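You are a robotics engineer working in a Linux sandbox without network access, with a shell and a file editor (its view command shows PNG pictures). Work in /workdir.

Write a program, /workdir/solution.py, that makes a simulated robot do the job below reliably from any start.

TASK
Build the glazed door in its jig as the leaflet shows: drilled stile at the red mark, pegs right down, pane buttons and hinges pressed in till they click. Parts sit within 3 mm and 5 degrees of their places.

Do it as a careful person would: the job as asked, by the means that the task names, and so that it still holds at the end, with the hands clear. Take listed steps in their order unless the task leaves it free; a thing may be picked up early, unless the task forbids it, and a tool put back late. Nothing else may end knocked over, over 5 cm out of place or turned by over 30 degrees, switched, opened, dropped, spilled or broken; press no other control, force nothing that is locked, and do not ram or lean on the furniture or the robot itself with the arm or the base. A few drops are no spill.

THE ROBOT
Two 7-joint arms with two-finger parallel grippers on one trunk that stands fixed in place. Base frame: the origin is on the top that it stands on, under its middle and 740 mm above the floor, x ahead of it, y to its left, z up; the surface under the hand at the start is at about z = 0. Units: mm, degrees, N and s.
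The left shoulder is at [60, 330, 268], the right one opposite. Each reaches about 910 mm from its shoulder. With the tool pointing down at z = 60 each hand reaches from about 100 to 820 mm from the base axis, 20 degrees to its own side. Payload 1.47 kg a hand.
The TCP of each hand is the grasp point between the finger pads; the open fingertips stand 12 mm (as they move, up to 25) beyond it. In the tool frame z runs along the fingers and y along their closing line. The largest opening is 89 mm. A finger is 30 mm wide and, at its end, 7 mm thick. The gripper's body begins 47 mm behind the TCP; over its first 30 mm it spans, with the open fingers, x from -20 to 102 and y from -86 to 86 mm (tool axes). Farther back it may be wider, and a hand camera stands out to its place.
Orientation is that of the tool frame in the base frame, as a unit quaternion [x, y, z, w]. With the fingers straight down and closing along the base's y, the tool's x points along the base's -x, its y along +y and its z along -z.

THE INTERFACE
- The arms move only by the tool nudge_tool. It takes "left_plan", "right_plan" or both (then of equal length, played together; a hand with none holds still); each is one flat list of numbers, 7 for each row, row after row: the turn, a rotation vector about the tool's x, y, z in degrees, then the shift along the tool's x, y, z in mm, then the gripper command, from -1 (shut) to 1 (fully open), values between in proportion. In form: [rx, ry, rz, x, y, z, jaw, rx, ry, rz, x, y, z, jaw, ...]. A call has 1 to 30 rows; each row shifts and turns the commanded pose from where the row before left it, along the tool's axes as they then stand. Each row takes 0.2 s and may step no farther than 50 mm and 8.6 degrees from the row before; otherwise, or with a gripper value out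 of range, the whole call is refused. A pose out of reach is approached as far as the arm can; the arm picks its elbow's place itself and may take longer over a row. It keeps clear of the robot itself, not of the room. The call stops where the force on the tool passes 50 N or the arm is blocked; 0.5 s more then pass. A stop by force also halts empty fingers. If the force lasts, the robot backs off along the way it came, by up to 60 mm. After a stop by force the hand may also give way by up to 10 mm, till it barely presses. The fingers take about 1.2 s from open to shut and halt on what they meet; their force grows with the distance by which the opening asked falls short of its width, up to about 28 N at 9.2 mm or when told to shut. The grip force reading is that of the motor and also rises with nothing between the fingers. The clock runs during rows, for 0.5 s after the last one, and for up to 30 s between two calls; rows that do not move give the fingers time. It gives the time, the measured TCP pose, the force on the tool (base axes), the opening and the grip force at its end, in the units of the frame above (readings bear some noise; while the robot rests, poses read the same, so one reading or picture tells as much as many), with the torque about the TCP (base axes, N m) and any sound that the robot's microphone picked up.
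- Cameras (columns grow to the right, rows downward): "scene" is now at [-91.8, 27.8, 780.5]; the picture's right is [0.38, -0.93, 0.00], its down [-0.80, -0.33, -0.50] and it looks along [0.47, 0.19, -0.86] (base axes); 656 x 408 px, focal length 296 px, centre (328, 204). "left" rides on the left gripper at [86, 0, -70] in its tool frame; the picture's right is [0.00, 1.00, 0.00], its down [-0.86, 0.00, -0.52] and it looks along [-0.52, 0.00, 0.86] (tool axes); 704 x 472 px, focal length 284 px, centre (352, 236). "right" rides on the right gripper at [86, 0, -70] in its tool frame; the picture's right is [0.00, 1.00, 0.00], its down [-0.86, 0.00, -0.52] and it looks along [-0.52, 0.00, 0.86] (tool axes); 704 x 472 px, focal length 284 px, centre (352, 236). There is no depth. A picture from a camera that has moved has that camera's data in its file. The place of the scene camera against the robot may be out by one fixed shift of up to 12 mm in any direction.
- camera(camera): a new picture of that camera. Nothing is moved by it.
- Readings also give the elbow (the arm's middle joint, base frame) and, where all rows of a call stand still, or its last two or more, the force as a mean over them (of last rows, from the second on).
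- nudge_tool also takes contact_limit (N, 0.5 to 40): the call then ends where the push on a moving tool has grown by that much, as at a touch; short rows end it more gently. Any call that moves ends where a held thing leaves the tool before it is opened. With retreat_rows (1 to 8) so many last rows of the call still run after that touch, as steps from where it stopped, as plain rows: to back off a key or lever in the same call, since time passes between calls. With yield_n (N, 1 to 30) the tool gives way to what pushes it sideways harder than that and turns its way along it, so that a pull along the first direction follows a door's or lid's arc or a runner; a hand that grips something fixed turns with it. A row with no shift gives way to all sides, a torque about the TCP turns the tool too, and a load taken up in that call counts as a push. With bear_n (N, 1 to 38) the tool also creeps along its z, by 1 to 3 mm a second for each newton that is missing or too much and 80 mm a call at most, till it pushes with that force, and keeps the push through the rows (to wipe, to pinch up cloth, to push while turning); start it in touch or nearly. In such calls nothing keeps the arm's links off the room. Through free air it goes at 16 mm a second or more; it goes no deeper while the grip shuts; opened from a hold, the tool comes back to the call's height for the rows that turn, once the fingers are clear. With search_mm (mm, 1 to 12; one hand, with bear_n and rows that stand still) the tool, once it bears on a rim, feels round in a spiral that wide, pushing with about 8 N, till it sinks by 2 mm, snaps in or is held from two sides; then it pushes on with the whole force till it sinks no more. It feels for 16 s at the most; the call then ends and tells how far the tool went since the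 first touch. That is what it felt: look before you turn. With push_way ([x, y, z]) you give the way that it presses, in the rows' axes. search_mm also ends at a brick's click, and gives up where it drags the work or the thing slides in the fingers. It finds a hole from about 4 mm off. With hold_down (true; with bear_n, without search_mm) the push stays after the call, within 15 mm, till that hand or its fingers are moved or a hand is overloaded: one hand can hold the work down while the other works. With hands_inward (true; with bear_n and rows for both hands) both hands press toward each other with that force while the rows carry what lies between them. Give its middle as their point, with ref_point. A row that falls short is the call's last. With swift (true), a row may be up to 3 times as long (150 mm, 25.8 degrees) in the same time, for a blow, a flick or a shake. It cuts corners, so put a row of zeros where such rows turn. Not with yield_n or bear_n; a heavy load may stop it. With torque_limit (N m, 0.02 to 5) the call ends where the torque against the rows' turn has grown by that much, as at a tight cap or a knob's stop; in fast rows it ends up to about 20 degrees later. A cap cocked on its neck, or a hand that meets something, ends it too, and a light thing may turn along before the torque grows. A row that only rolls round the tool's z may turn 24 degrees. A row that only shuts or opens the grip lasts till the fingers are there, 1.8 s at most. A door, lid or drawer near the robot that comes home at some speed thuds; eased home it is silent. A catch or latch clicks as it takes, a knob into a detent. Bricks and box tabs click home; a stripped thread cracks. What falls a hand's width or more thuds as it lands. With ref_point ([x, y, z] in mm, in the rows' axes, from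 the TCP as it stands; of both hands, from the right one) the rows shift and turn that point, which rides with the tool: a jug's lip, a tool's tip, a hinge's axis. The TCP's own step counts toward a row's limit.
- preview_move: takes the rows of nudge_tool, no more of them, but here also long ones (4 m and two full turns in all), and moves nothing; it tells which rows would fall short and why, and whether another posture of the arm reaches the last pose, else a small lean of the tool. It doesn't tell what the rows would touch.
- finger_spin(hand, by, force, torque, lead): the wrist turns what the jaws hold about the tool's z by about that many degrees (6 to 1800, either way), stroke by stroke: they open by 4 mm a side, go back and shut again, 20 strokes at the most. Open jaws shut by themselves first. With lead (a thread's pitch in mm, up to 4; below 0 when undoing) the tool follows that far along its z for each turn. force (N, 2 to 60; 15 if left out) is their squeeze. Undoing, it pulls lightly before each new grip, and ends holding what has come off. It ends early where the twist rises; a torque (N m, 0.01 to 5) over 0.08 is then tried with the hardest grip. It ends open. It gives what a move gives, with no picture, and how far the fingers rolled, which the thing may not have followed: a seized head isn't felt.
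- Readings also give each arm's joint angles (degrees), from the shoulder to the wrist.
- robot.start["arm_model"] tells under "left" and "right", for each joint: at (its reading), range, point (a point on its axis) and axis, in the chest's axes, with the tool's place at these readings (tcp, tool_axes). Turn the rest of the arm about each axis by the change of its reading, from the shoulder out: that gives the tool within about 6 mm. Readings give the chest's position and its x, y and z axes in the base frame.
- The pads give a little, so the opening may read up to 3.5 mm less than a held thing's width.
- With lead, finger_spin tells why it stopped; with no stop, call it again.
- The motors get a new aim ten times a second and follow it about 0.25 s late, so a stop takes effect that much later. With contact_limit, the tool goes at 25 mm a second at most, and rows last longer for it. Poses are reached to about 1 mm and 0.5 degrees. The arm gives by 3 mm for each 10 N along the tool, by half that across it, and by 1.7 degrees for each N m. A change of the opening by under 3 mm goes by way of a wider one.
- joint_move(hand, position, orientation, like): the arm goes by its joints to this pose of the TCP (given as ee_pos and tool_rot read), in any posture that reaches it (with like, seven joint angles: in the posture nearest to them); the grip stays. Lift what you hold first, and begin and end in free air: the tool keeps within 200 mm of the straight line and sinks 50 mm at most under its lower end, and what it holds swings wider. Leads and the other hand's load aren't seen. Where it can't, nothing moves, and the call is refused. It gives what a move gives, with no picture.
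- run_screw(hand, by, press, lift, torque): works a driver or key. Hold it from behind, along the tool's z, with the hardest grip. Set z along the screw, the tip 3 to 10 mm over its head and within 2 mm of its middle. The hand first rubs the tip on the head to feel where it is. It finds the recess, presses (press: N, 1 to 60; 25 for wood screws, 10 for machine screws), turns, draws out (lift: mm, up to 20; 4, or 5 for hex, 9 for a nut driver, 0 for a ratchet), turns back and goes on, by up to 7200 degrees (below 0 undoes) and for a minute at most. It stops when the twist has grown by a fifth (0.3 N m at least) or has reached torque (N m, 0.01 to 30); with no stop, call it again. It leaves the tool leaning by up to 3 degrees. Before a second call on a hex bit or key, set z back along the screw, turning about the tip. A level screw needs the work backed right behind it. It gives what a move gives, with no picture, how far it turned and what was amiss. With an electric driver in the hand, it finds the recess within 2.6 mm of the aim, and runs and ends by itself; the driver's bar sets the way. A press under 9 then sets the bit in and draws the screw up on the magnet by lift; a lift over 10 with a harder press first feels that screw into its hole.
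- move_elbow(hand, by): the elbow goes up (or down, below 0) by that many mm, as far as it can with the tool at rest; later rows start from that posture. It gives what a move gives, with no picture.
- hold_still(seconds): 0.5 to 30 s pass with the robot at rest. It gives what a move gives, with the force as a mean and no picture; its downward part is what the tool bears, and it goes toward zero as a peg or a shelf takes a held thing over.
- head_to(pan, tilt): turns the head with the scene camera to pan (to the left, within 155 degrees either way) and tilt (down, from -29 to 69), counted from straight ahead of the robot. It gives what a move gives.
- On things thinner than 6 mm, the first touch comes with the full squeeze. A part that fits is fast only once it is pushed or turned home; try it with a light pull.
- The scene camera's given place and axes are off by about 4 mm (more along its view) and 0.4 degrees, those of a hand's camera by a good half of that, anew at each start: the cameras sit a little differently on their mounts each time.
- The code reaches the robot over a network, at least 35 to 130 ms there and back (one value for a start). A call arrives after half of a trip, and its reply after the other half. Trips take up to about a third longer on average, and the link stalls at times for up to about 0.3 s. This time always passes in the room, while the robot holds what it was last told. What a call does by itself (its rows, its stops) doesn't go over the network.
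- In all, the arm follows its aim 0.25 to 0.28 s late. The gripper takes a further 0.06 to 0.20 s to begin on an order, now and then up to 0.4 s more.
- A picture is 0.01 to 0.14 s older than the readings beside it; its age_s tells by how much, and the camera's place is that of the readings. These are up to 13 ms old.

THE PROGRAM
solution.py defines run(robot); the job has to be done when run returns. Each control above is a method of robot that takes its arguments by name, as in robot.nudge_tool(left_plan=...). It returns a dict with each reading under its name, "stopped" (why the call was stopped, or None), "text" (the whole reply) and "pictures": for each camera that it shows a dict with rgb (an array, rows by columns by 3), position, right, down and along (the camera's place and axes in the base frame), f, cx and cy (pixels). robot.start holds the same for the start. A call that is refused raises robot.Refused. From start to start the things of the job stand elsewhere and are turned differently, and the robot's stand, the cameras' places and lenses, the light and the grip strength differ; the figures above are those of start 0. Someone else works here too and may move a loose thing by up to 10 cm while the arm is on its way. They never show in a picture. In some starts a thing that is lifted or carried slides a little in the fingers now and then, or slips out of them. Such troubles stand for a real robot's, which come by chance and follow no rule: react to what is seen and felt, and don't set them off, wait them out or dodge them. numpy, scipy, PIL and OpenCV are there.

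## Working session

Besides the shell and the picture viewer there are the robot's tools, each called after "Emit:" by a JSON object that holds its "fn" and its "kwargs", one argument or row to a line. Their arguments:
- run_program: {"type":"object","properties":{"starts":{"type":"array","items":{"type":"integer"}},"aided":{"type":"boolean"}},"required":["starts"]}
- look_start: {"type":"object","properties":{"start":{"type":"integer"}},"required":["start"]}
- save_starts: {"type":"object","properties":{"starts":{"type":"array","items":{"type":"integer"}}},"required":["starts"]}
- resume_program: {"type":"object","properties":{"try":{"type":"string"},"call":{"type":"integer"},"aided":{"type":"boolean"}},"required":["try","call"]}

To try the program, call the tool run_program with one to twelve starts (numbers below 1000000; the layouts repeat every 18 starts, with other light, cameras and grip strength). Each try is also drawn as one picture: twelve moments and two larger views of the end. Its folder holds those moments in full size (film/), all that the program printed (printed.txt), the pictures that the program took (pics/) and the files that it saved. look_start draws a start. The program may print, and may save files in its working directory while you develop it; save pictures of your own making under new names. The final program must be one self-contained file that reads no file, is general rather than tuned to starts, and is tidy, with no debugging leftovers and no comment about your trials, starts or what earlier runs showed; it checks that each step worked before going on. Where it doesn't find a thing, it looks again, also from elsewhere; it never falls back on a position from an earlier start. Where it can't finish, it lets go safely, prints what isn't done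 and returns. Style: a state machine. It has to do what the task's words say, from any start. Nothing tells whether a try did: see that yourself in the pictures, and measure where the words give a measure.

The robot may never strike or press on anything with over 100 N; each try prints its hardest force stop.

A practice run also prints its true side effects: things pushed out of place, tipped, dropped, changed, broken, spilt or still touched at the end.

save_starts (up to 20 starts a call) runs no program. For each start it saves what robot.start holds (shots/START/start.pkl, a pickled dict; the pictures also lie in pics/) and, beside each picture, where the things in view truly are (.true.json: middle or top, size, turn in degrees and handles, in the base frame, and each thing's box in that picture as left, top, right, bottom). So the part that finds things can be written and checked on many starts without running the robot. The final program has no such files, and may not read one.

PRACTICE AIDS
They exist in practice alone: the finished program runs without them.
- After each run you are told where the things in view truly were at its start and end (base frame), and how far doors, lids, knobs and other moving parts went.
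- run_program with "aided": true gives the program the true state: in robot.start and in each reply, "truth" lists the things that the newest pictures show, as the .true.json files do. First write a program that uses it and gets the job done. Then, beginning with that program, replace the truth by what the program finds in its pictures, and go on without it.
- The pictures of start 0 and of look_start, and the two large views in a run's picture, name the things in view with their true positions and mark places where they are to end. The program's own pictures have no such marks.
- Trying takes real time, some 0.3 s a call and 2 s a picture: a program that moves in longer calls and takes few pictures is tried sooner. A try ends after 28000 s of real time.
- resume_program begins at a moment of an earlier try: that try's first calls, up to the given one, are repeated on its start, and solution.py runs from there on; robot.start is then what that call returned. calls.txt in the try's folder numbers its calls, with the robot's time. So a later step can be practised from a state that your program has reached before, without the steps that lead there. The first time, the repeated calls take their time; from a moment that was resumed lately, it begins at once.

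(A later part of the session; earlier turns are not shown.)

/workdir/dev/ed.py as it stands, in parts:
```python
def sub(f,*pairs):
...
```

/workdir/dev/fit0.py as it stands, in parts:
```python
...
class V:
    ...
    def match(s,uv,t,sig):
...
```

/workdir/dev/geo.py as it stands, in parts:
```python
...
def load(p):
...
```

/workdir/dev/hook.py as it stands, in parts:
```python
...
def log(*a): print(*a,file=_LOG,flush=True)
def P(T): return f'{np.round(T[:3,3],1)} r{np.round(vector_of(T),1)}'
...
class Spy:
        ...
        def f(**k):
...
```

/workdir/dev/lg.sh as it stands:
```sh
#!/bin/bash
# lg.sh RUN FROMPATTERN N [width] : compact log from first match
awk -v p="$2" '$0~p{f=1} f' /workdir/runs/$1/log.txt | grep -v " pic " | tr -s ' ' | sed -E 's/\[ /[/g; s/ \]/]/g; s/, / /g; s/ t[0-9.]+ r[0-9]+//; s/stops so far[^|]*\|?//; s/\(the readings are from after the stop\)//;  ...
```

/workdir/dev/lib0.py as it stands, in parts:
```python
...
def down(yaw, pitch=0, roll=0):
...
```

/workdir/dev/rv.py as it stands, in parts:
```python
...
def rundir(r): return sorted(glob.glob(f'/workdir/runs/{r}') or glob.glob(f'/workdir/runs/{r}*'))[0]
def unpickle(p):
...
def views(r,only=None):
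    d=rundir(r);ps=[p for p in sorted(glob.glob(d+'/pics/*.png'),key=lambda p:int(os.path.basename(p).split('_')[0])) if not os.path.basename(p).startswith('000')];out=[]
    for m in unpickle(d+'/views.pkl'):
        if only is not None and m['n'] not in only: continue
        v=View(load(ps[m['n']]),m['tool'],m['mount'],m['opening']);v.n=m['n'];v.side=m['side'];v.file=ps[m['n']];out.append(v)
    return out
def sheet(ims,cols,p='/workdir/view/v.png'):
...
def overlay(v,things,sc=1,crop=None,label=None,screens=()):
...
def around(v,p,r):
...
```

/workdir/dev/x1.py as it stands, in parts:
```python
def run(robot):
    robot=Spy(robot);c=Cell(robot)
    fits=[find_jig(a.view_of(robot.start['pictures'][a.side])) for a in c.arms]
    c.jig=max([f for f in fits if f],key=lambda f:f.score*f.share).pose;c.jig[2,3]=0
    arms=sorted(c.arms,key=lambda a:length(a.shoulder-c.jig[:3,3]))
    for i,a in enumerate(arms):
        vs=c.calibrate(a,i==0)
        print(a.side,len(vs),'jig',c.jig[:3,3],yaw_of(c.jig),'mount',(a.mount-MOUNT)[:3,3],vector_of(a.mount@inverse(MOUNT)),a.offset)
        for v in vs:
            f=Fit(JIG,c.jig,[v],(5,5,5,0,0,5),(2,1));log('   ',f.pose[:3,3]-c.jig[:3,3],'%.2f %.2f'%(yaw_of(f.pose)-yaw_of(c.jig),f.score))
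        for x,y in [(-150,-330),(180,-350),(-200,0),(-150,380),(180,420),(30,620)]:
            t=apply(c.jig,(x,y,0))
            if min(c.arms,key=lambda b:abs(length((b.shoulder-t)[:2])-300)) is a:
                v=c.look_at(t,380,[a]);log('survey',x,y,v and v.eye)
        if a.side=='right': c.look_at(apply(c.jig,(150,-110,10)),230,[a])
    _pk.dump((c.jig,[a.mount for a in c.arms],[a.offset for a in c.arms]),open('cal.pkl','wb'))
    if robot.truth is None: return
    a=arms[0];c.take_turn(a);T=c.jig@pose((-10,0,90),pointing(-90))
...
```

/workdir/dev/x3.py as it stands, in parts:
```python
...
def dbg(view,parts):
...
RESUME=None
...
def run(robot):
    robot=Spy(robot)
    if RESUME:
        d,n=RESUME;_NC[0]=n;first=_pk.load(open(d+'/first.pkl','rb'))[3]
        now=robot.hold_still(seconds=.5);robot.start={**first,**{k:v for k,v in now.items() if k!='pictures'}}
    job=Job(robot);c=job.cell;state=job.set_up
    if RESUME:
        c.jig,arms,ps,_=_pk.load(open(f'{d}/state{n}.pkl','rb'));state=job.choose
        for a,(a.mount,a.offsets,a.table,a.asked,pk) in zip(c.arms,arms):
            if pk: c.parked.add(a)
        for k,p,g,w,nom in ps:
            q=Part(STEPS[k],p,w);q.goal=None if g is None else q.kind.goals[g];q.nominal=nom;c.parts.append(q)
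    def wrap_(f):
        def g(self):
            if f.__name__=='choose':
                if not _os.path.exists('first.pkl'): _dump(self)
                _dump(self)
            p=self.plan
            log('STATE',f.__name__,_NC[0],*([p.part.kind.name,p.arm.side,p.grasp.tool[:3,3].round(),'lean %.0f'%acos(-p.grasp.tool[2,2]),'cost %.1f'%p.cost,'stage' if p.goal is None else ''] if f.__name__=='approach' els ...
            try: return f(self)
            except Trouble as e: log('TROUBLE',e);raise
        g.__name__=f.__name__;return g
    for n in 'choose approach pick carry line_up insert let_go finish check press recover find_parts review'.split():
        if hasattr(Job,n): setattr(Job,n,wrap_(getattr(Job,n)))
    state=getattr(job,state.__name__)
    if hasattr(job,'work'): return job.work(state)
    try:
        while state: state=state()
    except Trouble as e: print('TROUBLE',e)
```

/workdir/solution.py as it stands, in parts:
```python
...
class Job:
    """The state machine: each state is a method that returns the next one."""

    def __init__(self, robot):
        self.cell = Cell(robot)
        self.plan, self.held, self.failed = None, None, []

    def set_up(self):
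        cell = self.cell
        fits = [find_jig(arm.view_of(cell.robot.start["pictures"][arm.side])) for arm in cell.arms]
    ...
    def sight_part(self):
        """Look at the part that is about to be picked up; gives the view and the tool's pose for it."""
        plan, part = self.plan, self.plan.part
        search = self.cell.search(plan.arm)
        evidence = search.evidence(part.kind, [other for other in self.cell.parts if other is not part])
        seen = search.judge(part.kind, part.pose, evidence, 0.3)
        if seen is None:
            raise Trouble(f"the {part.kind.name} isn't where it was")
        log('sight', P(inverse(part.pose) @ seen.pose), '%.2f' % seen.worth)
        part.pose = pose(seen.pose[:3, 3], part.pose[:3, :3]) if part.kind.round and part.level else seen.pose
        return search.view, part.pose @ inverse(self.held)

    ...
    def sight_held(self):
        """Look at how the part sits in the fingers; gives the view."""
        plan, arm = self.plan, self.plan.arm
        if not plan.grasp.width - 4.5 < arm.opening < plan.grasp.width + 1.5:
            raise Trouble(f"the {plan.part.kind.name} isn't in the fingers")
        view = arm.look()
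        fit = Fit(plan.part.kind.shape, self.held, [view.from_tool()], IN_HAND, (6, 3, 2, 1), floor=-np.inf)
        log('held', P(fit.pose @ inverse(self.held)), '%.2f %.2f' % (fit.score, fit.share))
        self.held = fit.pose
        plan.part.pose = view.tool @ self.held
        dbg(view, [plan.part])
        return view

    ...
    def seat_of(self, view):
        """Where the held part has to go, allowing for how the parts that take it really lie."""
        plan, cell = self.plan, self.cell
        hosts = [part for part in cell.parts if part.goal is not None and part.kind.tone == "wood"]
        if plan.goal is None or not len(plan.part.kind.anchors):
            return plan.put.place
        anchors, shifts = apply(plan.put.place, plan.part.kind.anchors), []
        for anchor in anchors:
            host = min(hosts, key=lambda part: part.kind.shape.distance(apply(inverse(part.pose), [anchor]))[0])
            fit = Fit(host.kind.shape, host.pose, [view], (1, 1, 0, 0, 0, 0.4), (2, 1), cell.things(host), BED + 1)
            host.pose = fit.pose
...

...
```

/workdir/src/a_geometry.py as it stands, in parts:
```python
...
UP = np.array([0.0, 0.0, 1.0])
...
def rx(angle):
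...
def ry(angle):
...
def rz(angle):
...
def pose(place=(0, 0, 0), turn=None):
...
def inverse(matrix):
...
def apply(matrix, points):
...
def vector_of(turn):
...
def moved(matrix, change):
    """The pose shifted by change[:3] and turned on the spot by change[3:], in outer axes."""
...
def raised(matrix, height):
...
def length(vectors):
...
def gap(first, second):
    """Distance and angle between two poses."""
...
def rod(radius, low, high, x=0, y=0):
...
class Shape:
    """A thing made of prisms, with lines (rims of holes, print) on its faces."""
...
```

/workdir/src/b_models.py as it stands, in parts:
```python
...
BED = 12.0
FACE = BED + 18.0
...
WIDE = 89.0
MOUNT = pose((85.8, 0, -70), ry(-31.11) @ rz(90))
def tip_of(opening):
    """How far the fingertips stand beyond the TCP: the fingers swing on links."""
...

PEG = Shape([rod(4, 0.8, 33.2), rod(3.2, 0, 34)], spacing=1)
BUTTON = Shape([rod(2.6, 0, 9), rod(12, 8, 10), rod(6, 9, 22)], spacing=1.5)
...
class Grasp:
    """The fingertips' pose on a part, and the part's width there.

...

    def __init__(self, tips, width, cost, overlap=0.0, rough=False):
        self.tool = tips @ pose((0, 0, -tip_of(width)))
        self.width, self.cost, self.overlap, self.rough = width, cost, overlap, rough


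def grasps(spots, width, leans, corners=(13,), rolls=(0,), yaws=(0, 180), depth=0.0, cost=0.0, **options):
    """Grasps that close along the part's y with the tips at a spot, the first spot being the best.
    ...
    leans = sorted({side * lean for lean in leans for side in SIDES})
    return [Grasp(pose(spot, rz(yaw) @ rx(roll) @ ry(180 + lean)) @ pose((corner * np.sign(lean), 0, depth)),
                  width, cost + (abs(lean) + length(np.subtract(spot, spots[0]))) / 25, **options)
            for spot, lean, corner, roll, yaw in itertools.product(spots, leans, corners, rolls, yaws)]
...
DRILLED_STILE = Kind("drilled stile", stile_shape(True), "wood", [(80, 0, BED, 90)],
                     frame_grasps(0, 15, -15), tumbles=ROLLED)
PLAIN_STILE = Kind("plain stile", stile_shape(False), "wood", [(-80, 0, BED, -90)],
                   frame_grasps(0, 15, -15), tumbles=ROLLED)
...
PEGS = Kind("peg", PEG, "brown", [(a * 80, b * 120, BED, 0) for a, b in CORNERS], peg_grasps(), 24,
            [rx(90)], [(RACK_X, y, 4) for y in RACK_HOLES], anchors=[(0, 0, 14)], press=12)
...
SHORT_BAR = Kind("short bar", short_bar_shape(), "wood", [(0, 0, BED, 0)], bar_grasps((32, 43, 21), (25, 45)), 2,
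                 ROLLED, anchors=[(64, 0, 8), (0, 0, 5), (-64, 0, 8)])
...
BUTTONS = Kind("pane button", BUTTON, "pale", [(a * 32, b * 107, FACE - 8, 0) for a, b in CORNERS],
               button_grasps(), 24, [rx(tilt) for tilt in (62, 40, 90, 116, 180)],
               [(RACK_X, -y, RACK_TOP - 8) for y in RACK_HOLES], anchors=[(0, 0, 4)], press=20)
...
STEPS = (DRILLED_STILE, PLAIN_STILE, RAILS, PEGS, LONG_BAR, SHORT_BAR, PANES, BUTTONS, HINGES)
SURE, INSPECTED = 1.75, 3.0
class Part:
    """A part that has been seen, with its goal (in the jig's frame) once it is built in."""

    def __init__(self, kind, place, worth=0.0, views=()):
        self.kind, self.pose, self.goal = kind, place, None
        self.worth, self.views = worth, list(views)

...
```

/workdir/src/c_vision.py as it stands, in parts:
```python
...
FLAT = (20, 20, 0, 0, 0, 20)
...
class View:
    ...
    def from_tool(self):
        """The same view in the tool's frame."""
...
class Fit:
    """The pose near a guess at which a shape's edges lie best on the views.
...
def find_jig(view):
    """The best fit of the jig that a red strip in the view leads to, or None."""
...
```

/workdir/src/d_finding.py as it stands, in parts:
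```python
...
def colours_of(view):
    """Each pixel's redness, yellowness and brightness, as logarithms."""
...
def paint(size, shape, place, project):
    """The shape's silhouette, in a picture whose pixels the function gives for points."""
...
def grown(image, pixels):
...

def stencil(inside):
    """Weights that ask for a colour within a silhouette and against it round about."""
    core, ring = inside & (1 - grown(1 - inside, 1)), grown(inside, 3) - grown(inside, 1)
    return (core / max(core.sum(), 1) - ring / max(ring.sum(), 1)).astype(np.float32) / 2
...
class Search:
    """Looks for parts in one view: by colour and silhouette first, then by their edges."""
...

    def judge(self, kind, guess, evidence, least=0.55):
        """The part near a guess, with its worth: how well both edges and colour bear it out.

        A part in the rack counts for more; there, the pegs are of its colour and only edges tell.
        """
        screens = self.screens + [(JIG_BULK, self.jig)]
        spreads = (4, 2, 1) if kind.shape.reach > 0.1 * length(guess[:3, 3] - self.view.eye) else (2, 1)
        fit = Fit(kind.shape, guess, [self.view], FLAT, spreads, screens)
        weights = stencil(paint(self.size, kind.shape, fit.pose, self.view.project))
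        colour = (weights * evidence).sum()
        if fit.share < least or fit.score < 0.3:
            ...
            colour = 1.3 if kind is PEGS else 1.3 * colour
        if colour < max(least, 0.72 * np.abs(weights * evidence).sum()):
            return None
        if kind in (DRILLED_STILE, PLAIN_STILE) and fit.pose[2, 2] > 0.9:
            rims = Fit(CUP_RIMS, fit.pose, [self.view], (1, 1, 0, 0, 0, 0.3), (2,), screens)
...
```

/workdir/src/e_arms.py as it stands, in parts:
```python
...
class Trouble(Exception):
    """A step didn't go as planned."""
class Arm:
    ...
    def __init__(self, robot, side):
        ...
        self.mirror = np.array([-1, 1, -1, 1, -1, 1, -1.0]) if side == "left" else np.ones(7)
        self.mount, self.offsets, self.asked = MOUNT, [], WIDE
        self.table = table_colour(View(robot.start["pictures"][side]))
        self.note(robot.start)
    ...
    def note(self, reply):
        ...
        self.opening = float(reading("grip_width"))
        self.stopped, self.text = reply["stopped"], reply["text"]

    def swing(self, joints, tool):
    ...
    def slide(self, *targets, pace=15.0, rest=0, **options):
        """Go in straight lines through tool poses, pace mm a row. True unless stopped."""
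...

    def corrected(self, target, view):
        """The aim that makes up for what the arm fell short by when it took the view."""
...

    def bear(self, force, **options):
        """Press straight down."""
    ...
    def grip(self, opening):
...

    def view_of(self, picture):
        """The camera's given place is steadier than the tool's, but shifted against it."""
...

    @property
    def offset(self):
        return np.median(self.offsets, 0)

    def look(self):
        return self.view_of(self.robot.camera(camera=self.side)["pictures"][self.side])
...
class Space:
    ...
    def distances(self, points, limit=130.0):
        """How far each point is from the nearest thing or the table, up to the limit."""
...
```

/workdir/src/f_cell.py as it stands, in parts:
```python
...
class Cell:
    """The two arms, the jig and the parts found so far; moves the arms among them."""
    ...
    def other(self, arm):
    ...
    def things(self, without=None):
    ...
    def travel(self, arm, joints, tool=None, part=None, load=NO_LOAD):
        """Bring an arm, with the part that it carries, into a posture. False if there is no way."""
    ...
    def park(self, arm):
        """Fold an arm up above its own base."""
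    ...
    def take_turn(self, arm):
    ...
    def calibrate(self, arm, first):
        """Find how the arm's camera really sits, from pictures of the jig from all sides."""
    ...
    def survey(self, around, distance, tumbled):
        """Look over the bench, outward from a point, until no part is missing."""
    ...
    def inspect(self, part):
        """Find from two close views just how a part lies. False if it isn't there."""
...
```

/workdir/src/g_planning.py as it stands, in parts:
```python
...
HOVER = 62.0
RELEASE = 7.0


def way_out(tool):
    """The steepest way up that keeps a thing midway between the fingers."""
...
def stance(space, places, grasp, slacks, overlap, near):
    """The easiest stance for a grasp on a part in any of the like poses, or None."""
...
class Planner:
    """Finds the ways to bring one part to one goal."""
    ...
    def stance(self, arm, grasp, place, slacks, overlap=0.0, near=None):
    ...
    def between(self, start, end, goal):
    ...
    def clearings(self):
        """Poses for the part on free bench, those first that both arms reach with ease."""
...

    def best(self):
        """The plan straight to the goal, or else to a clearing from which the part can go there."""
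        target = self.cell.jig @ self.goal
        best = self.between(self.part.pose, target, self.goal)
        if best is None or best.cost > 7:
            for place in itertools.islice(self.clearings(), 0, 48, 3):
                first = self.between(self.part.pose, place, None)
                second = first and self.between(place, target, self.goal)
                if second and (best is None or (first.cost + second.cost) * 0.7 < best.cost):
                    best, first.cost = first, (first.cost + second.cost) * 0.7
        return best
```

Emit:
{"fn": "resume_program", "kwargs": {
  "try": "009_start10",
  "call": 116
}}

```text
start 10: the program ran to its end; ended at 378 s after 116 calls; force stops 0; side effects: none; picture: runs/010_start10/film.png
truly, at the start (base frame, mm): drilled hinge stile middle [318.0, 213.0, 9.0], turned -3.0 degrees; plain stile middle [288.0, 298.0, 9.0], turned 2.0 degrees; door rail middle [319.0, 377.0, 9.0], turned 0.0 degrees; door rail middle [397.0, 541.0, 9.0], turned -108.0 degrees; long glazing bar middle [400.0, -313.0, 9.0], turned -89.0 degrees; short glazing bar middle [532.0, -311.0, 9.0], turned 81.0 degrees; corner peg middle [490.0, 157.0, 21.0], turned -90.0 degrees; frosted pane middle [239.0, -245.0, 16.0], turned -94.0 degrees; corner peg middle [490.0, 115.0, 21.0], turned -90.0 degrees; frosted pane middle [239.0, -362.0, 16.0], turned -87.0 degrees; corner peg middle [490.0, 73.0, 21.0], turned -90.0 degrees; frosted pane middle [327.0, -244.0, 16.0], turned -96.0 degrees; corner peg middle [490.0, 31.0, 21.0], turned -90.0 degrees; frosted pane middle [327.0, -379.0, 16.0], turned -93.0 degrees; pane button middle [465.0, -11.0, 12.0], turned 85.0 degrees; pane button middle [490.0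, -53.0, 17.0], turned -90.0 degrees
truly, at the end (base frame, mm): drilled hinge stile middle [407.0, 10.0, 21.0], turned -90.0 degrees; plain stile middle [253.0, 10.0, 21.0], turned 90.0 degrees; door rail middle [330.0, 127.0, 21.0], turned 0.0 degrees; door rail middle [330.0, -107.0, 21.0], turned -180.0 degrees; long glazing bar middle [330.0, 10.0, 21.0], turned -90.0 degrees; short glazing bar middle [532.0, -311.0, 9.0], turned 81.0 degrees; frosted pane middle [239.0, -245.0, 16.0], turned -94.0 degrees; frosted pane middle [239.0, -362.0, 16.0], turned -87.0 degrees; corner peg middle [250.0, -110.0, 29.0], turned -151.0 degrees; frosted pane middle [327.0, -244.0, 16.0], turned -96.0 degrees; frosted pane middle [327.0, -379.0, 16.0], turned -93.0 degrees; pane button middle [490.0, -53.0, 17.0], turned -90.0 degrees; pane button middle [490.0, -95.0, 17.0], turned -90.0 degrees; cup hinge middle [545.0, 392.0, 31.0], turned -96.0 degrees; cup hinge middle [583.0, 532.0, 31.0], turned 34.0 degrees; leaflet middle [619.0, 10.0, 133.0], turned -90.0 degrees
TROUBLE the short bar isn't where it was
```

```bash
cd /workdir; cat > dev/sm.sh <<'E'
#!/bin/bash
# sm.sh RUN [from] [n]: one line per part
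awk -v p="${2:-STATE}" '$0~p{f=1} f' /workdir/runs/$1/log.txt | tr -s ' ' | sed -E 's/\[ /[/g; s/ \]/]/g; s/, / /g' | awk '
/STATE approach/{if(s)print s; s=$3" "$4" "$5" "$6;h=0}
/^held/{if(h++==0||0)s=s" | "$0; last=$0}
/^short/{s=s" |"substr($0,6)}
/click|thud|crack/{match($0,/click|thud|crack/);s=s" "toupper(substr($0,RSTART,RLENGTH))}
/^PLACED/{sub(/^PLACED [a-z ]*/,"");s=s" => "$0}
/TROUBLE|REFUSED|STATE (press|recover|find)/{s=s" !!"substr($0,1,110)}
END{print s}' | head -${3:-30} | cut -c1-${4:-420}
E
chmod +x dev/sm.sh; dev/sm.sh 010_start10; dev/lg.sh 010_start10 "approach.*short" 8; cd dev; python3 sv.py 010_start10 1 2 -1:50,0,660,400 -3:50,0,660,400; mv ../view/v.png ../view/w.png;  python3 sv.py 010_start10 3 4 2:45 4:45 6:45 7:45; python3 -c "
import cv2,numpy as np
a=cv2.imread('../view/w.png');b=cv2.imread('../view/v.png');cv2.imwrite('../view/v.png',np.vstack([a,np.pad(b,((0,0),(0,a.shape[1]-b.shape[1]),(0,0)))]))"
```

```text
117 peg left [-0. | held [1.1 0.1 0.2] r[0. -4. 0.] 0.38 0.64 | [0.12 0.6 17.63] | [0.82 0.2 -0.67] | [1.62 -0.2 -0.87] => [-1.6 0.1 0.] r[0. 0. -6.6] 0.63 0.68
139 peg left [-0. | held [1.4 0. 0.4] r[0.1 -4.4 0.] 0.44 0.50 | [0.8 0.85 0.32] | [1.8 -0.05 0.22] => [-1.4 0.7 0.] r[0. 0. -4.1] 0.64 0.68
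160 peg left [-0. | held [0.1 0.1 0.2] r[-0. -4. -0.] 0.41 0.54 | [-1.23 0.01 16.06] | [-1.13 -1.59 -2.34] | [-1.23 -1.59 -2.34] => [0. 0.3 0.] r[0. 0. -6.4] 0.63 0.68
182 peg left [-0. | held [1.7 -0.2 1.] r[-0. -4.4 -0.] 0.42 0.61 | [0.09 -1.67 15.2] | [-2.01 1.33 -4.4] | [-1.31 0.03 -4.7] => [-1.3 -0.1 0.] r[0. 0. 0.] 0.59 0.68
204 long bar right | held [0. -0. -0.1] r[0.3 -0.5 -0.1] 0.74 0.85 | [0.58 -0.09 8.87] | [-1.42 0.21 -0.53] => [0.1 -0.7 0.] r[0. 0. 0.1] 0.83 0.96
227 short bar right !!TROUBLE the short bar isn't where it was
STATE approach 227 short bar right [32. 0. 28.] lean 0 cost 1.1 
 #228 nudge r [326.0 7.3 95.2] F [-0.3 0.2 0.1] w 37.5 
 #229 joint r [527.4 -343.1 89.6] F [0.7 0.8 0.8] w 37.5 [4 12 -6 128 2 41 -85] 
sight [-0.2 -0.2 0.] r[0. 0. -0.2] 2.00
 #231 nudge r [526.7 -344.0 52.1] F [-0.2 0.6 0.3] w 37.5 
STATE pick 231
TROUBLE the short bar isn't where it was
```

View /workdir/view/v.png

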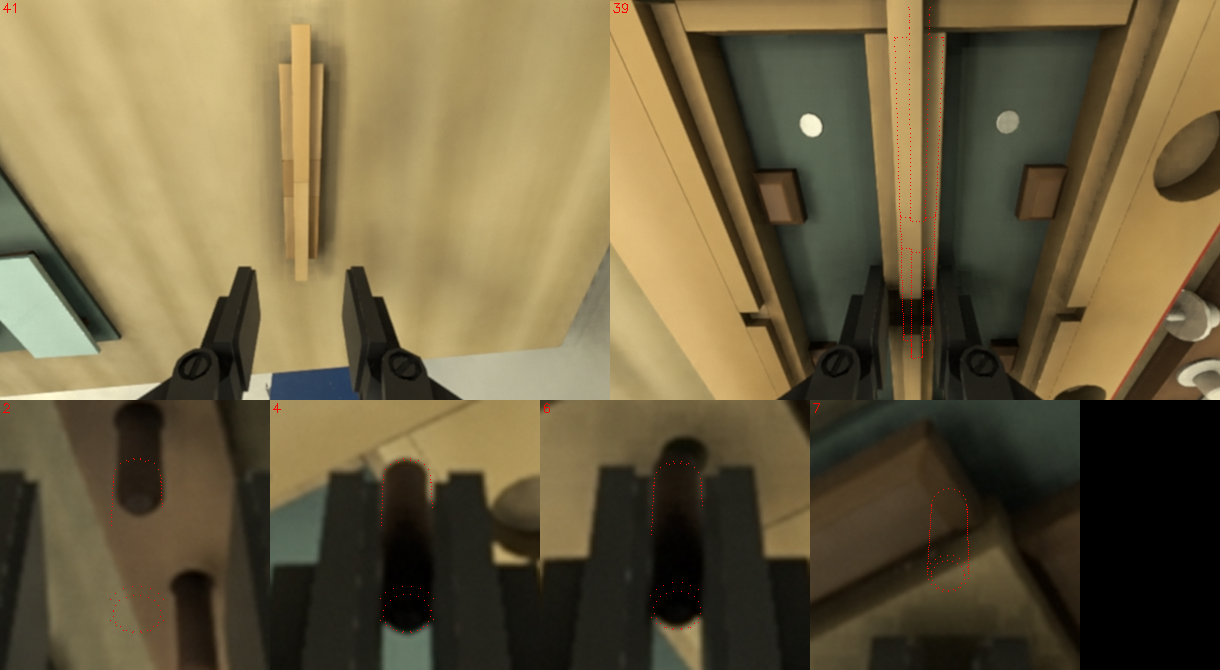

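```bash
cd /workdir/dev; ls ../runs/010_start10/pics | grep png | head -3; python3 - <<'E'
t=open('rv.py').read()
t=t.replace("    for m in unpickle(d+'/views.pkl'):\n","    ms=unpickle(d+'/views.pkl');ps=ps[len(ps)-ms[-1]['n']-1:]\n    for m in ms:\n").replace("m['opening']);v.n","m['opening'],m.get('table'));v.aim=m.get('aim');v.n")
open('rv.py','w').write(t)
E
cat > t1.py <<'E'
from rv import *
r='010_start10';vs={v.n:v for v in views(r)};D=dict(unpickle(rundir(r)+'/dbg.pkl'));ims=[]
jig,arms,ps,_=pickle.load(open(rundir(r)+'/state227.pkl','rb'))
H=inverse(PEGS.grasps[0].tool)
for n in(3,11,19,7,15):
    v=vs[n];v.rgb=(255*(v.rgb/255)**.55).astype(np.uint8);p=v.tool@H if n%8==3 else jig@PEGS.goals[n//8]
    ims.append(overlay(v,[(PEG,p)],5,np.add(around(v,apply(p,(0,0,17)),38),(16,0,-16,0))))
sheet(ims,5)
v=vs[41];S=Search(v,jig,[]);p=[p[1] for p in ps if p[0]==5][0];m=paint(S.size,SHORT_BAR.shape,p,v.project)>0;C=colours_of(v)
print(v.table,np.median(C[m],0),np.median(C[(grown(m.astype('u1'),40)>0)&~m],0),Fit(SHORT_BAR.shape,p,[v]).score)
t=C[20:280,150:600].reshape(-1,3)
for b in(4.9,5,5.1,5.2,5.3): print(b,np.median(t[abs(t[:,2]-b)<.04],0))
E
python3 t1.py
```

```text
141_left.png
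145_left.png
148_left.pngTraceback (most recent call last):
  File "/workdir/dev/t1.py", line 7, in <module>
    ims.append(overlay(v,[(PEG,p)],5,np.add(around(v,apply(p,(0,0,17)),38),(16,0,-16,0))))
               ~~~~~~~^^^^^^^^^^^^^^^^^^^^^^^^^^^^^^^^^^^^^^^^^^^^^^^^^^^^^^^^^^^^^^^^^^^
  File "/workdir/dev/rv.py", line 28, in overlay
    x0,y0,x1,y1=crop or (0,0,v.rgb.shape[1],v.rgb.shape[0])
                ^^^^^^^^^^^^^^^^^^^^^^^^^^^^^^^^^^^^^^^^^^^
ValueError: The truth value of an array with more than one element is ambiguous. Use a.any() or a.all()
```

View /workdir/view/v.png

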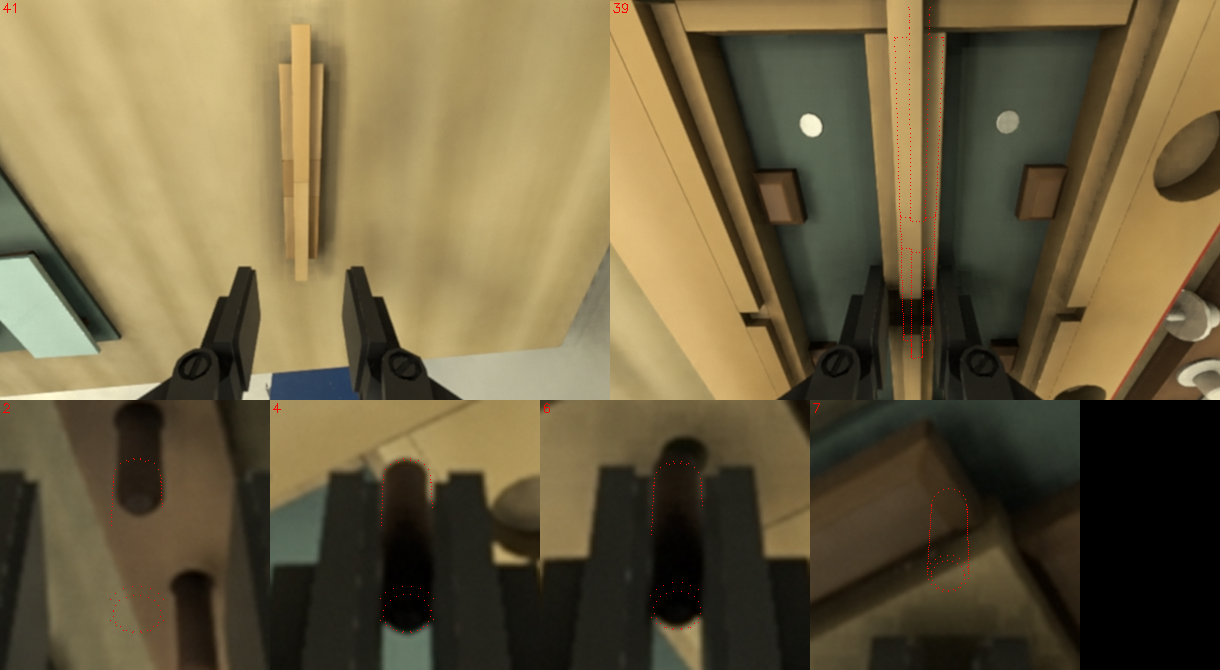

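```bash
cd /workdir/dev; sed -i 's/x0,y0,x1,y1=crop or (0,0/x0,y0,x1,y1=crop if crop is not None else (0,0/' rv.py; sed -i 's/for n in(3,11,19,7,15)/for n in(3,11,19,7,15)/' t1.py; python3 t1.py
```

```text
[0.12 0.39 5.05] [0.21 0.49 4.88] [0.14 0.4  4.83] 0.6844428295834746
4.9 [0.14 0.43 4.91]
5 [0.12 0.4  5.  ]
5.1 [0.11 0.37 5.11]
5.2 [0.11 0.35 5.17]
5.3 [nan nan nan]
numpy/_core/fromnumeric.py:3860: RuntimeWarning: Mean of empty slice.
  return _methods._mean(a, axis=axis, dtype=dtype,
numpy/_core/_methods.py:136: RuntimeWarning: invalid value encountered in divide
  ret = um.true_divide(
```

View /workdir/view/v.png

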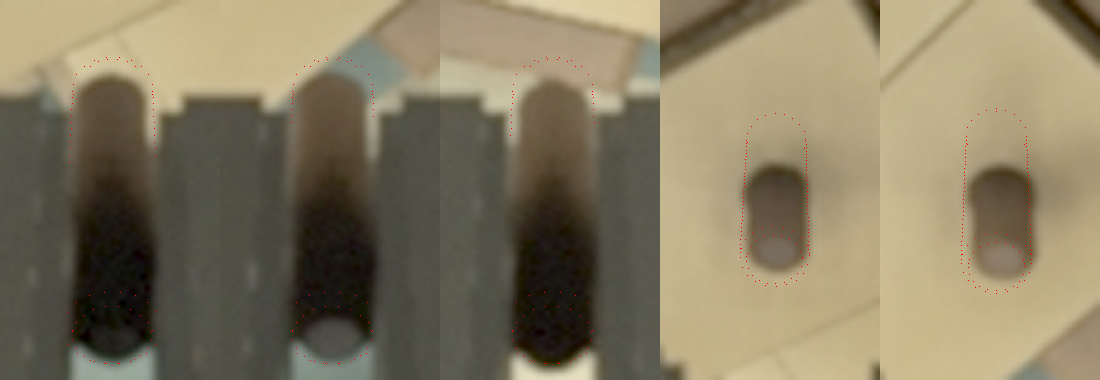

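```bash
cd /workdir/dev; cat > t1.py <<'E'
from rv import *
r='010_start10';vs={v.n:v for v in views(r)}
jig,arms,ps,_=pickle.load(open(rundir(r)+'/state227.pkl','rb'))
H=inverse(PEGS.grasps[0].tool);door=[(STEPS[p[0]].shape,p[1]) for p in ps if p[0]<3];out=[]
for R in(3.7,4):
 for tl in(2,3,4,5):
  for re in(2.3,2.6,2.9):
    s=Shape([rod(R,tl,34-tl),rod(re,0,34)],spacing=1)
    a=[Fit(s,H,[vs[n].from_tool()],(4,.4,.5,.4,4,.4),(4,2,1),floor=-1e9) for n in(3,11,19,27)]
    b=[Fit(s,jig@PEGS.goals[n//8],[vs[n]],(2,2,0,0,0,0),(3,2,1),door) for n in(7,15,23,31)]
    out.append((np.mean([f.score for f in a+b]),R,tl,re,np.mean([vector_of(f.pose@inverse(H))[1] for f in a]),np.mean([(f.pose-H)[0,3] for f in a]),np.mean([f.score for f in b])))
for o in sorted(out)[::-1][:7]: print(np.array(o))
E
python3 t1.py
```

```text
[ 0.57  3.7   2.    2.3  -0.05 -0.81  0.68]
[ 0.57  3.7   2.    2.6  -0.82 -0.99  0.68]
[ 0.56  3.7   2.    2.9  -1.49 -1.17  0.67]
[ 0.54  3.7   3.    2.3   0.4  -0.47  0.66]
[ 0.52  3.7   3.    2.6  -0.44 -0.69  0.64]
[ 0.52  4.    2.    2.3  -0.53 -1.03  0.61]
[ 0.51  4.    2.    2.9  -1.92 -1.38  0.61]
```

```bash
cd /workdir/dev; python3 - <<'E'
from ed import *
sub('b_models.py',"Shape([rod(4, 0.8, 33.2), rod(3.2, 0, 34)], spacing=1)","Shape([rod(3.8, 2.5, 31.5), rod(2.45, 0, 34)], spacing=1)",
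"""    def __init__(self, tips, width, cost, overlap=0.0, rough=False):
        self.tool = tips @ pose((0, 0, -tip_of(width)))
        self.width, self.cost,""","""    def __init__(self, tool, width, cost=0.0, overlap=0.0, rough=False):
        self.tool, self.width, self.cost,""","self.overlap, self.rough = width, cost","self.overlap, self.rough = tool, width, cost",
"The fingertips' pose on a part, and the part's width there.","The tool's pose on a part, and the part's width between the fingers.",
"""    return [Grasp(pose(spot, rz(yaw) @ rx(roll) @ ry(180 + lean)) @ pose((corner * np.sign(lean), 0, depth)),
""","""    back = depth - tip_of(width)
    return [Grasp(pose(spot, rz(yaw) @ rx(roll) @ ry(180 + lean)) @ pose((corner * np.sign(lean), 0, back)),
""","        self.kind, self.pose, self.goal = kind, place, None\n","        self.kind, self.pose, self.goal, self.nominal = kind, place, None, None\n",
"with its goal (in the jig's frame) once it is built in.","with its goal and its nominal pose there once it is built in.")
sub('d_finding.py','def stencil(inside):','def stencil(inside, blur=1):',"grown(inside, 3) - grown(inside, 1)","grown(inside, 3 * blur) - grown(inside, blur)",
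"least=0.55):","least=0.55, clear=1.0):",
"""        spreads = (4, 2, 1) if kind.shape.reach > 0.1 * length(guess[:3, 3] - self.view.eye) else (2, 1)
""","""        scale = self.view.focal / length(guess[:3, 3] - self.view.eye)
        spreads = (4, 2, 1) if kind.shape.reach * scale > 28 else (2, 1)
""","fit.pose, self.view.project))\n        colour","fit.pose, self.view.project), round(0.6 + 1.2 * scale))\n        colour",
"        if colour < max(least, 0.72 * np.abs(weights * evidence).sum()):","        if fit.score < clear and colour < max(least, 0.72 * np.abs(weights * evidence).sum()):",
"        if kind in (DRILLED_STILE, PLAIN_STILE) and fit.pose[2, 2] > 0.9:","        if fit.score < clear and kind in (DRILLED_STILE, PLAIN_STILE) and fit.pose[2, 2] > 0.9:",
"A part in the rack counts for more;","At least so much of it has to be in view, and edges that score as clear suffice.\n        A part in the rack counts for more;")
sub('e_arms.py',"""        self.stopped, self.text = reply["stopped"], reply["text"]
""","""        self.stopped = reply["stopped"]
        self.clicks += "click" in reply["text"]
""","self.mount, self.offsets, self.asked = MOUNT, [], WIDE","self.mount, self.offsets, self.asked, self.clicks = MOUNT, [], WIDE, 0",
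"    def view_of(self, picture):",'''    @property
    def holds(self):
        return self.opening > self.asked + 3

    def view_of(self, picture):''')
between('e_arms.py',"    def corrected(","    def bear(","")
between('g_planning.py',"    def best(self):",None,'''    def best(self):
        """The plan straight to the goal, or else to a clearing from which the part can go there."""
        target = self.cell.jig @ self.goal
        best = self.between(self.part.pose, target, self.goal)
        if best is None or best.cost > 7:
            for place in itertools.islice(self.clearings(), 0, 48, 3):
                first = self.between(self.part.pose, place, None)
                second = first and self.between(place, target, self.goal)
                if second and (best is None or (first.cost + second.cost) * 0.7 < best.cost):
                    best, first.cost = first, (first.cost + second.cost) * 0.7
        return best

    def put_aside(self, arm, grasp):
        """The stance in which an arm sets the part that it holds down on a clearing, or None."""
        stances = [self.stance(arm, grasp, place, (RELEASE,), 4.0)
                   for place in itertools.islice(self.clearings(), 0, 72, 3)]
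        return min(filter(None, stances), key=lambda found: found.cost, default=None)

    def pressing(self, arm, spot):
        """The stance in which an arm's shut fingers stand on a spot of the part, or None."""
        places = [pose(spot, rz(yaw)) for yaw in range(0, 360, 15)]
        stances = (stance(self.spaces[arm], places, grasp, (0,), 2.0, None) for grasp in FINGERTIPS)
        return next(filter(None, stances), None)
''')
sub('g_planning.py',"RELEASE = 7.0\n","RELEASE = 7.0\nFINGERTIPS = sorted(grasps([(0, 0, 0)], 0, (0, 10, 20), yaws=(0,)), key=lambda grasp: grasp.cost)\n")
E
cat > ../src/h_job.py <<'E'
from g_planning import *
# --------------------------------------------------------------------------- the job

STEADY_HOLD = (1, 0.3, 0.5, 0.3, 0.8, 0.3)
SLIPPED_HOLD = (6, 0.3, 5, 0.3, 10, 0.3)
DOWN_WITHIN = 1.3
TRIES_FOR_A_PART = 8


class Job:
    """The state machine: each state is a method that returns the next one."""

    def __init__(self, robot):
        self.cell = Cell(robot)
        self.plan, self.gripped, self.held, self.seat = None, None, None, None
        self.failed, self.setbacks, self.last_seen, self.is_down = [], 0, None, False

    def work(self, state):
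        while state:
            try:
                state = state()
            except (Trouble, self.cell.robot.Refused) as trouble:
                print(f"{state.__name__}: {trouble}")
                self.setbacks += 1
                state = self.recover if self.setbacks < TRIES_FOR_A_PART else self.give_up

    def open_goals(self):
        filled = [id(part.goal) for part in self.cell.parts]
        return [(kind, goal) for kind in STEPS for goal in kind.goals if id(goal) not in filled]

    # ----- measurements

    def sight_part(self):
        """Look at the part that is about to be picked up; gives how far it is from where it was."""
        part, search = self.plan.part, self.cell.search(self.plan.arm)
        evidence = search.evidence(part.kind, [other for other in self.cell.parts if other is not part])
        guesses = [part.pose, part.pose @ pose(turn=rz(180))][:1 + (len(part.kind.twins) == 1)]
        sightings = [search.judge(part.kind, guess, evidence, 0.3, 0.55) for guess in guesses]
        seen = max(filter(None, sightings), key=lambda sighting: sighting.worth, default=None)
        if seen is None:
            raise Trouble(f"the {part.kind.name} isn't where it was")
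        log('sight', P(inverse(part.pose) @ seen.pose), [s and round(float(s.worth), 2) for s in sightings])
        part.pose = pose(seen.pose[:3, 3], part.pose[:3, :3]) if part.kind.round and part.level else seen.pose
        dbg(search.view, [part])
        return max(gap(part.pose, self.plan.pick.place))

    def sight_held(self):
        """Look at how the part sits in the fingers; gives the view."""
        plan, arm, shape = self.plan, self.plan.arm, self.plan.part.kind.shape
        if not (arm.holds and abs(arm.opening - plan.grasp.width) < 4.5):
            raise Trouble(f"the {plan.part.kind.name} isn't in the fingers as it should be")
        view = arm.look()
        views = [view.from_tool()]
        fit = Fit(shape, self.gripped, views, STEADY_HOLD, (4, 2, 1), floor=-np.inf)
        slipped = max((Fit(shape, pose((x, 0, z)) @ self.gripped, views, SLIPPED_HOLD, (6, 3, 2, 1), floor=-np.inf)
                       for x in (0, -4, 4, -9, 9) for z in (0, 4)), key=lambda other: other.score)
        if slipped.score > fit.score + 0.08:
            log('SLID', P(slipped.pose @ inverse(self.gripped)), '%.2f %.2f' % (fit.score, slipped.score))
            fit, self.gripped = slipped, slipped.pose
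        log('held', P(fit.pose @ plan.grasp.tool), '%.2f %.2f' % (fit.score, slipped.score))
        self.held, plan.part.pose = fit.pose, view.tool @ fit.pose
        dbg(view, [plan.part])
        return view

    def seat_of(self, view):
        """Where the held part has to go, allowing for how the parts that take it really lie."""
        plan, cell = self.plan, self.cell
        hosts = [part for part in cell.parts if part.goal is not None and part.kind.tone == "wood"]
        if plan.goal is None or not len(plan.part.kind.anchors):
            return plan.put.place
        anchors, shifts = apply(plan.put.place, plan.part.kind.anchors), []
        for anchor in anchors:
            host = min(hosts, key=lambda part: part.kind.shape.distance(apply(inverse(part.pose), [anchor]))[0])
            fit = Fit(host.kind.shape, host.nominal, [view], (1, 1, 0, 0, 0, 0.3), (3, 2, 1), cell.things(host),
                      FACE - 10)
            shifts.append(apply(fit.pose @ inverse(host.nominal), anchor) - anchor)
        log('   host', *[s[:2].round(1) for s in shifts])
        arms = (anchors - anchors.mean(0)) * (1, 1, 0)
        turn = np.degrees(np.cross(arms, shifts)[:, 2].sum() / ((arms ** 2).sum() + 4000))
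        return moved(plan.put.place, np.r_[np.clip(np.mean(shifts, 0)[:2], -1, 1), 0, 0, 0, turn])

    def sight_seat(self):
        """Look at the held part and its place; gives the tool's pose now and with the part down."""
        view = self.sight_held()
        self.seat = self.seat_of(view)
        overlap = 0.0 if self.plan.goal is None else self.plan.grasp.overlap
        return view.tool, raised(self.seat @ inverse(self.held), overlap)

    # ----- states

    def set_up(self):
        """Find the jig, and gauge both hand cameras on it."""
        cell = self.cell
        fits = [find_jig(arm.view_of(cell.robot.start["pictures"][arm.side])) for arm in cell.arms]
        best = max(filter(None, fits), key=lambda fit: fit.score * fit.share)
        cell.jig = raised(best.pose, -best.pose[2, 3])
        near, far = sorted(cell.arms, key=lambda arm: length(arm.shoulder - cell.jig[:3, 3]))
        cell.calibrate(near, True)
        cell.calibrate(far, False)
        self.last_seen = apply(cell.jig, (100, 0, 0))
        cell.survey(self.last_seen, 380, [BUTTONS])
        return self.find_parts

    def find_parts(self):
        """Look for whatever is missing, however it may lie."""
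        for distance in (300, 380, 240):
            self.cell.survey(self.last_seen, distance, STEPS)
        return self.choose

    def choose(self):
        """Pick the next goal in the leaflet's order, a part for it, and a way to bring it there."""
        cell, self.plan = self.cell, None
        if not self.open_goals():
            return self.finish
        kind, goal = self.open_goals()[0]
        loose = [part for part in cell.parts if part.kind is kind and part.goal is None]
        for part in sorted(loose, key=lambda part: (not part.level, gap(part.pose, cell.jig @ goal)[0])):
            if part.worth < INSPECTED and not (part.level and not self.setbacks) and not cell.inspect(part):
                self.forget(part)
                raise Trouble(f"the {kind.name} isn't where it seemed to be")
            self.plan = Planner(cell, part, goal, self.failed).best()
            if self.plan:
                return self.approach
        return self.give_up

    def approach(self):
        """Bring the open fingers over the part, and see that it is still there."""
        plan, arm = self.plan, self.plan.arm
        plan.part.pose = plan.pick.place
        self.held = self.gripped = inverse(plan.grasp.tool)
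        self.cell.take_turn(arm)
        arm.grip(plan.pick.opening)
        if not self.cell.travel(arm, plan.pick.joints, plan.pick.hover):
            raise Trouble(f"no way to the {plan.part.kind.name}")
        if self.sight_part() > 4:
            return self.choose
        tool = plan.part.pose @ plan.grasp.tool
        arm.slide(pose(24 * way_out(tool)) @ tool, pace=10, rest=2)
        return self.pick

    def pick(self):
        """Grip the part and lift it."""
        plan, arm = self.plan, self.plan.arm
        self.sight_part()
        tool = plan.part.pose @ plan.grasp.tool
        if not arm.slide(tool, pace=5, contact_limit=5) and gap(arm.pose, tool)[0] > 2.5:
            raise Trouble(f"the fingers met something beside the {plan.part.kind.name}")
        arm.grip(plan.grasp.width - 10)
        arm.slide(raised(arm.aim, 12), raised(arm.aim, HOVER), pace=8, rest=1)
        return self.carry

    def carry(self):
        plan = self.plan
        self.sight_held()
        load = apply(self.held, plan.part.kind.shape.points[::6])
        if not self.cell.travel(plan.arm, plan.put.joints, plan.put.hover, plan.part, load):
            raise Trouble(f"no way to carry the {plan.part.kind.name}")
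        return self.line_up

    def line_up(self):
        """Bring the part to just above its place."""
        plan, arm = self.plan, self.plan.arm
        space, points = self.cell.space(arm, plan.part), apply(plan.put.place, plan.part.kind.shape.points)
        entry = next((height for height in range(4, 50) if space.distances(points + height * UP, 5).min() > 3), 50)
        arm.slide(raised(self.sight_seat()[1], entry + 2), pace=8, rest=2)
        return self.insert

    def insert(self):
        """Lower the part till it touches, feel it into its place and press it home."""
        plan, arm, kind = self.plan, self.plan.arm, self.plan.part.kind
        now, tool = self.sight_seat()
        clicks = arm.clicks
        log('off', tool[:3, 3] - now[:3, 3], vector_of(tool @ inverse(now)))
        arm.slide(raised(tool, -4), pace=2.5, contact_limit=4)
        log('short', arm.pose[:3, 3] - tool[:3, 3])
        if plan.goal is not None:
            for radius in (2, 2, 3.5):
                if arm.holds and arm.pose[2, 3] - tool[2, 3] > DOWN_WITHIN:
                    arm.bear(max(kind.press, 10), search_mm=radius)
                    log('short', arm.pose[:3, 3] - tool[:3, 3])
            if kind.press and arm.holds and arm.clicks == clicks:
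                arm.bear(kind.press)
                log('short', arm.pose[:3, 3] - tool[:3, 3])
            if arm.pose[2, 3] - tool[2, 3] > 2 * DOWN_WITHIN:
                raise Trouble(f"the {kind.name} doesn't go into its place")
        self.sight_held()
        return self.let_go

    def let_go(self):
        plan, arm, part = self.plan, self.plan.arm, self.plan.part
        arm.grip(plan.put.opening)
        arm.slide(pose(HOVER * way_out(arm.aim)) @ arm.aim, pace=12, rest=1)
        if plan.goal is None:
            self.forget(part)
            return self.find_parts
        return self.check

    def check(self):
        """See that the part sits in its place."""
        plan, part = self.plan, self.plan.part
        view = plan.arm.look()
        fit = Fit(part.kind.shape, self.seat, [view], FLAT, (3, 2, 1), self.cell.things(part), BED + 1)
        part.pose = fit.pose
        log('PLACED', part.kind.name, P(inverse(plan.put.place) @ fit.pose), '%.2f %.2f' % (fit.score, fit.share))
        dbg(view, [part])
        if fit.score < 0.35 or gap(fit.pose, plan.put.place)[0] > 2.5:
            raise Trouble(f"the {part.kind.name} doesn't sit in its place")
        part.goal, part.nominal = plan.goal, plan.put.place
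        self.failed, self.setbacks = [], 0
        return self.choose

    def forget(self, part):
        if part in self.cell.parts:
            self.cell.parts.remove(part)
        self.last_seen = part.middle

    def recover(self):
        """After a setback: set down what is held, or back off and look for the part anew."""
        plan = self.plan
        if plan is None:
            return self.find_parts
        arm = plan.arm
        self.failed.append((arm, plan.grasp))
        if not arm.holds:
            plan.part.pose = arm.pose @ self.held
        arm.slide(raised(arm.aim, max(105 - arm.aim[2, 3], 10)), pace=8, rest=1)
        if arm.holds:
            grasp = Grasp(inverse(self.held), arm.opening)
            plan.goal, plan.put = None, Planner(self.cell, plan.part, None, []).put_aside(arm, grasp)
            return self.carry if plan.put else self.give_up
        self.forget(plan.part)
        self.plan = None
        return self.find_parts

    def give_up(self):
        print("Not done:", ", ".join(kind.name for kind, _ in self.open_goals()))

    def finish(self):
        for arm in self.cell.arms:
            self.cell.park(arm)


def run(robot):
    job = Job(robot)
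    job.work(job.set_up)
E
sed -i 's/^TRIES_FOR_A_PART = 8/TRIES_FOR_A_PART = 2/' ../src/h_job.py
python3 - <<'E'
t=open('x3.py').read()
t=t.replace("d,n=RESUME;_NC[0]=n;","d,n=RESUME;_NC[0]=0;")
open('x3.py','w').write(t)
E
head -3 ../runs/010_start10/calls.txt; tail -7 ../runs/010_start10/calls.txt; python3 build.py dev 010_start10 227
```

```text
1 3.8 s joint_move
2 9.9 s joint_move
3 10.0 s camera
226 372.6 s nudge_tool
227 372.7 s camera
228 374.1 s nudge_tool
229 375.9 s joint_move
230 376.0 s camera
231 377.9 s nudge_tool
232 378.0 s camera
```

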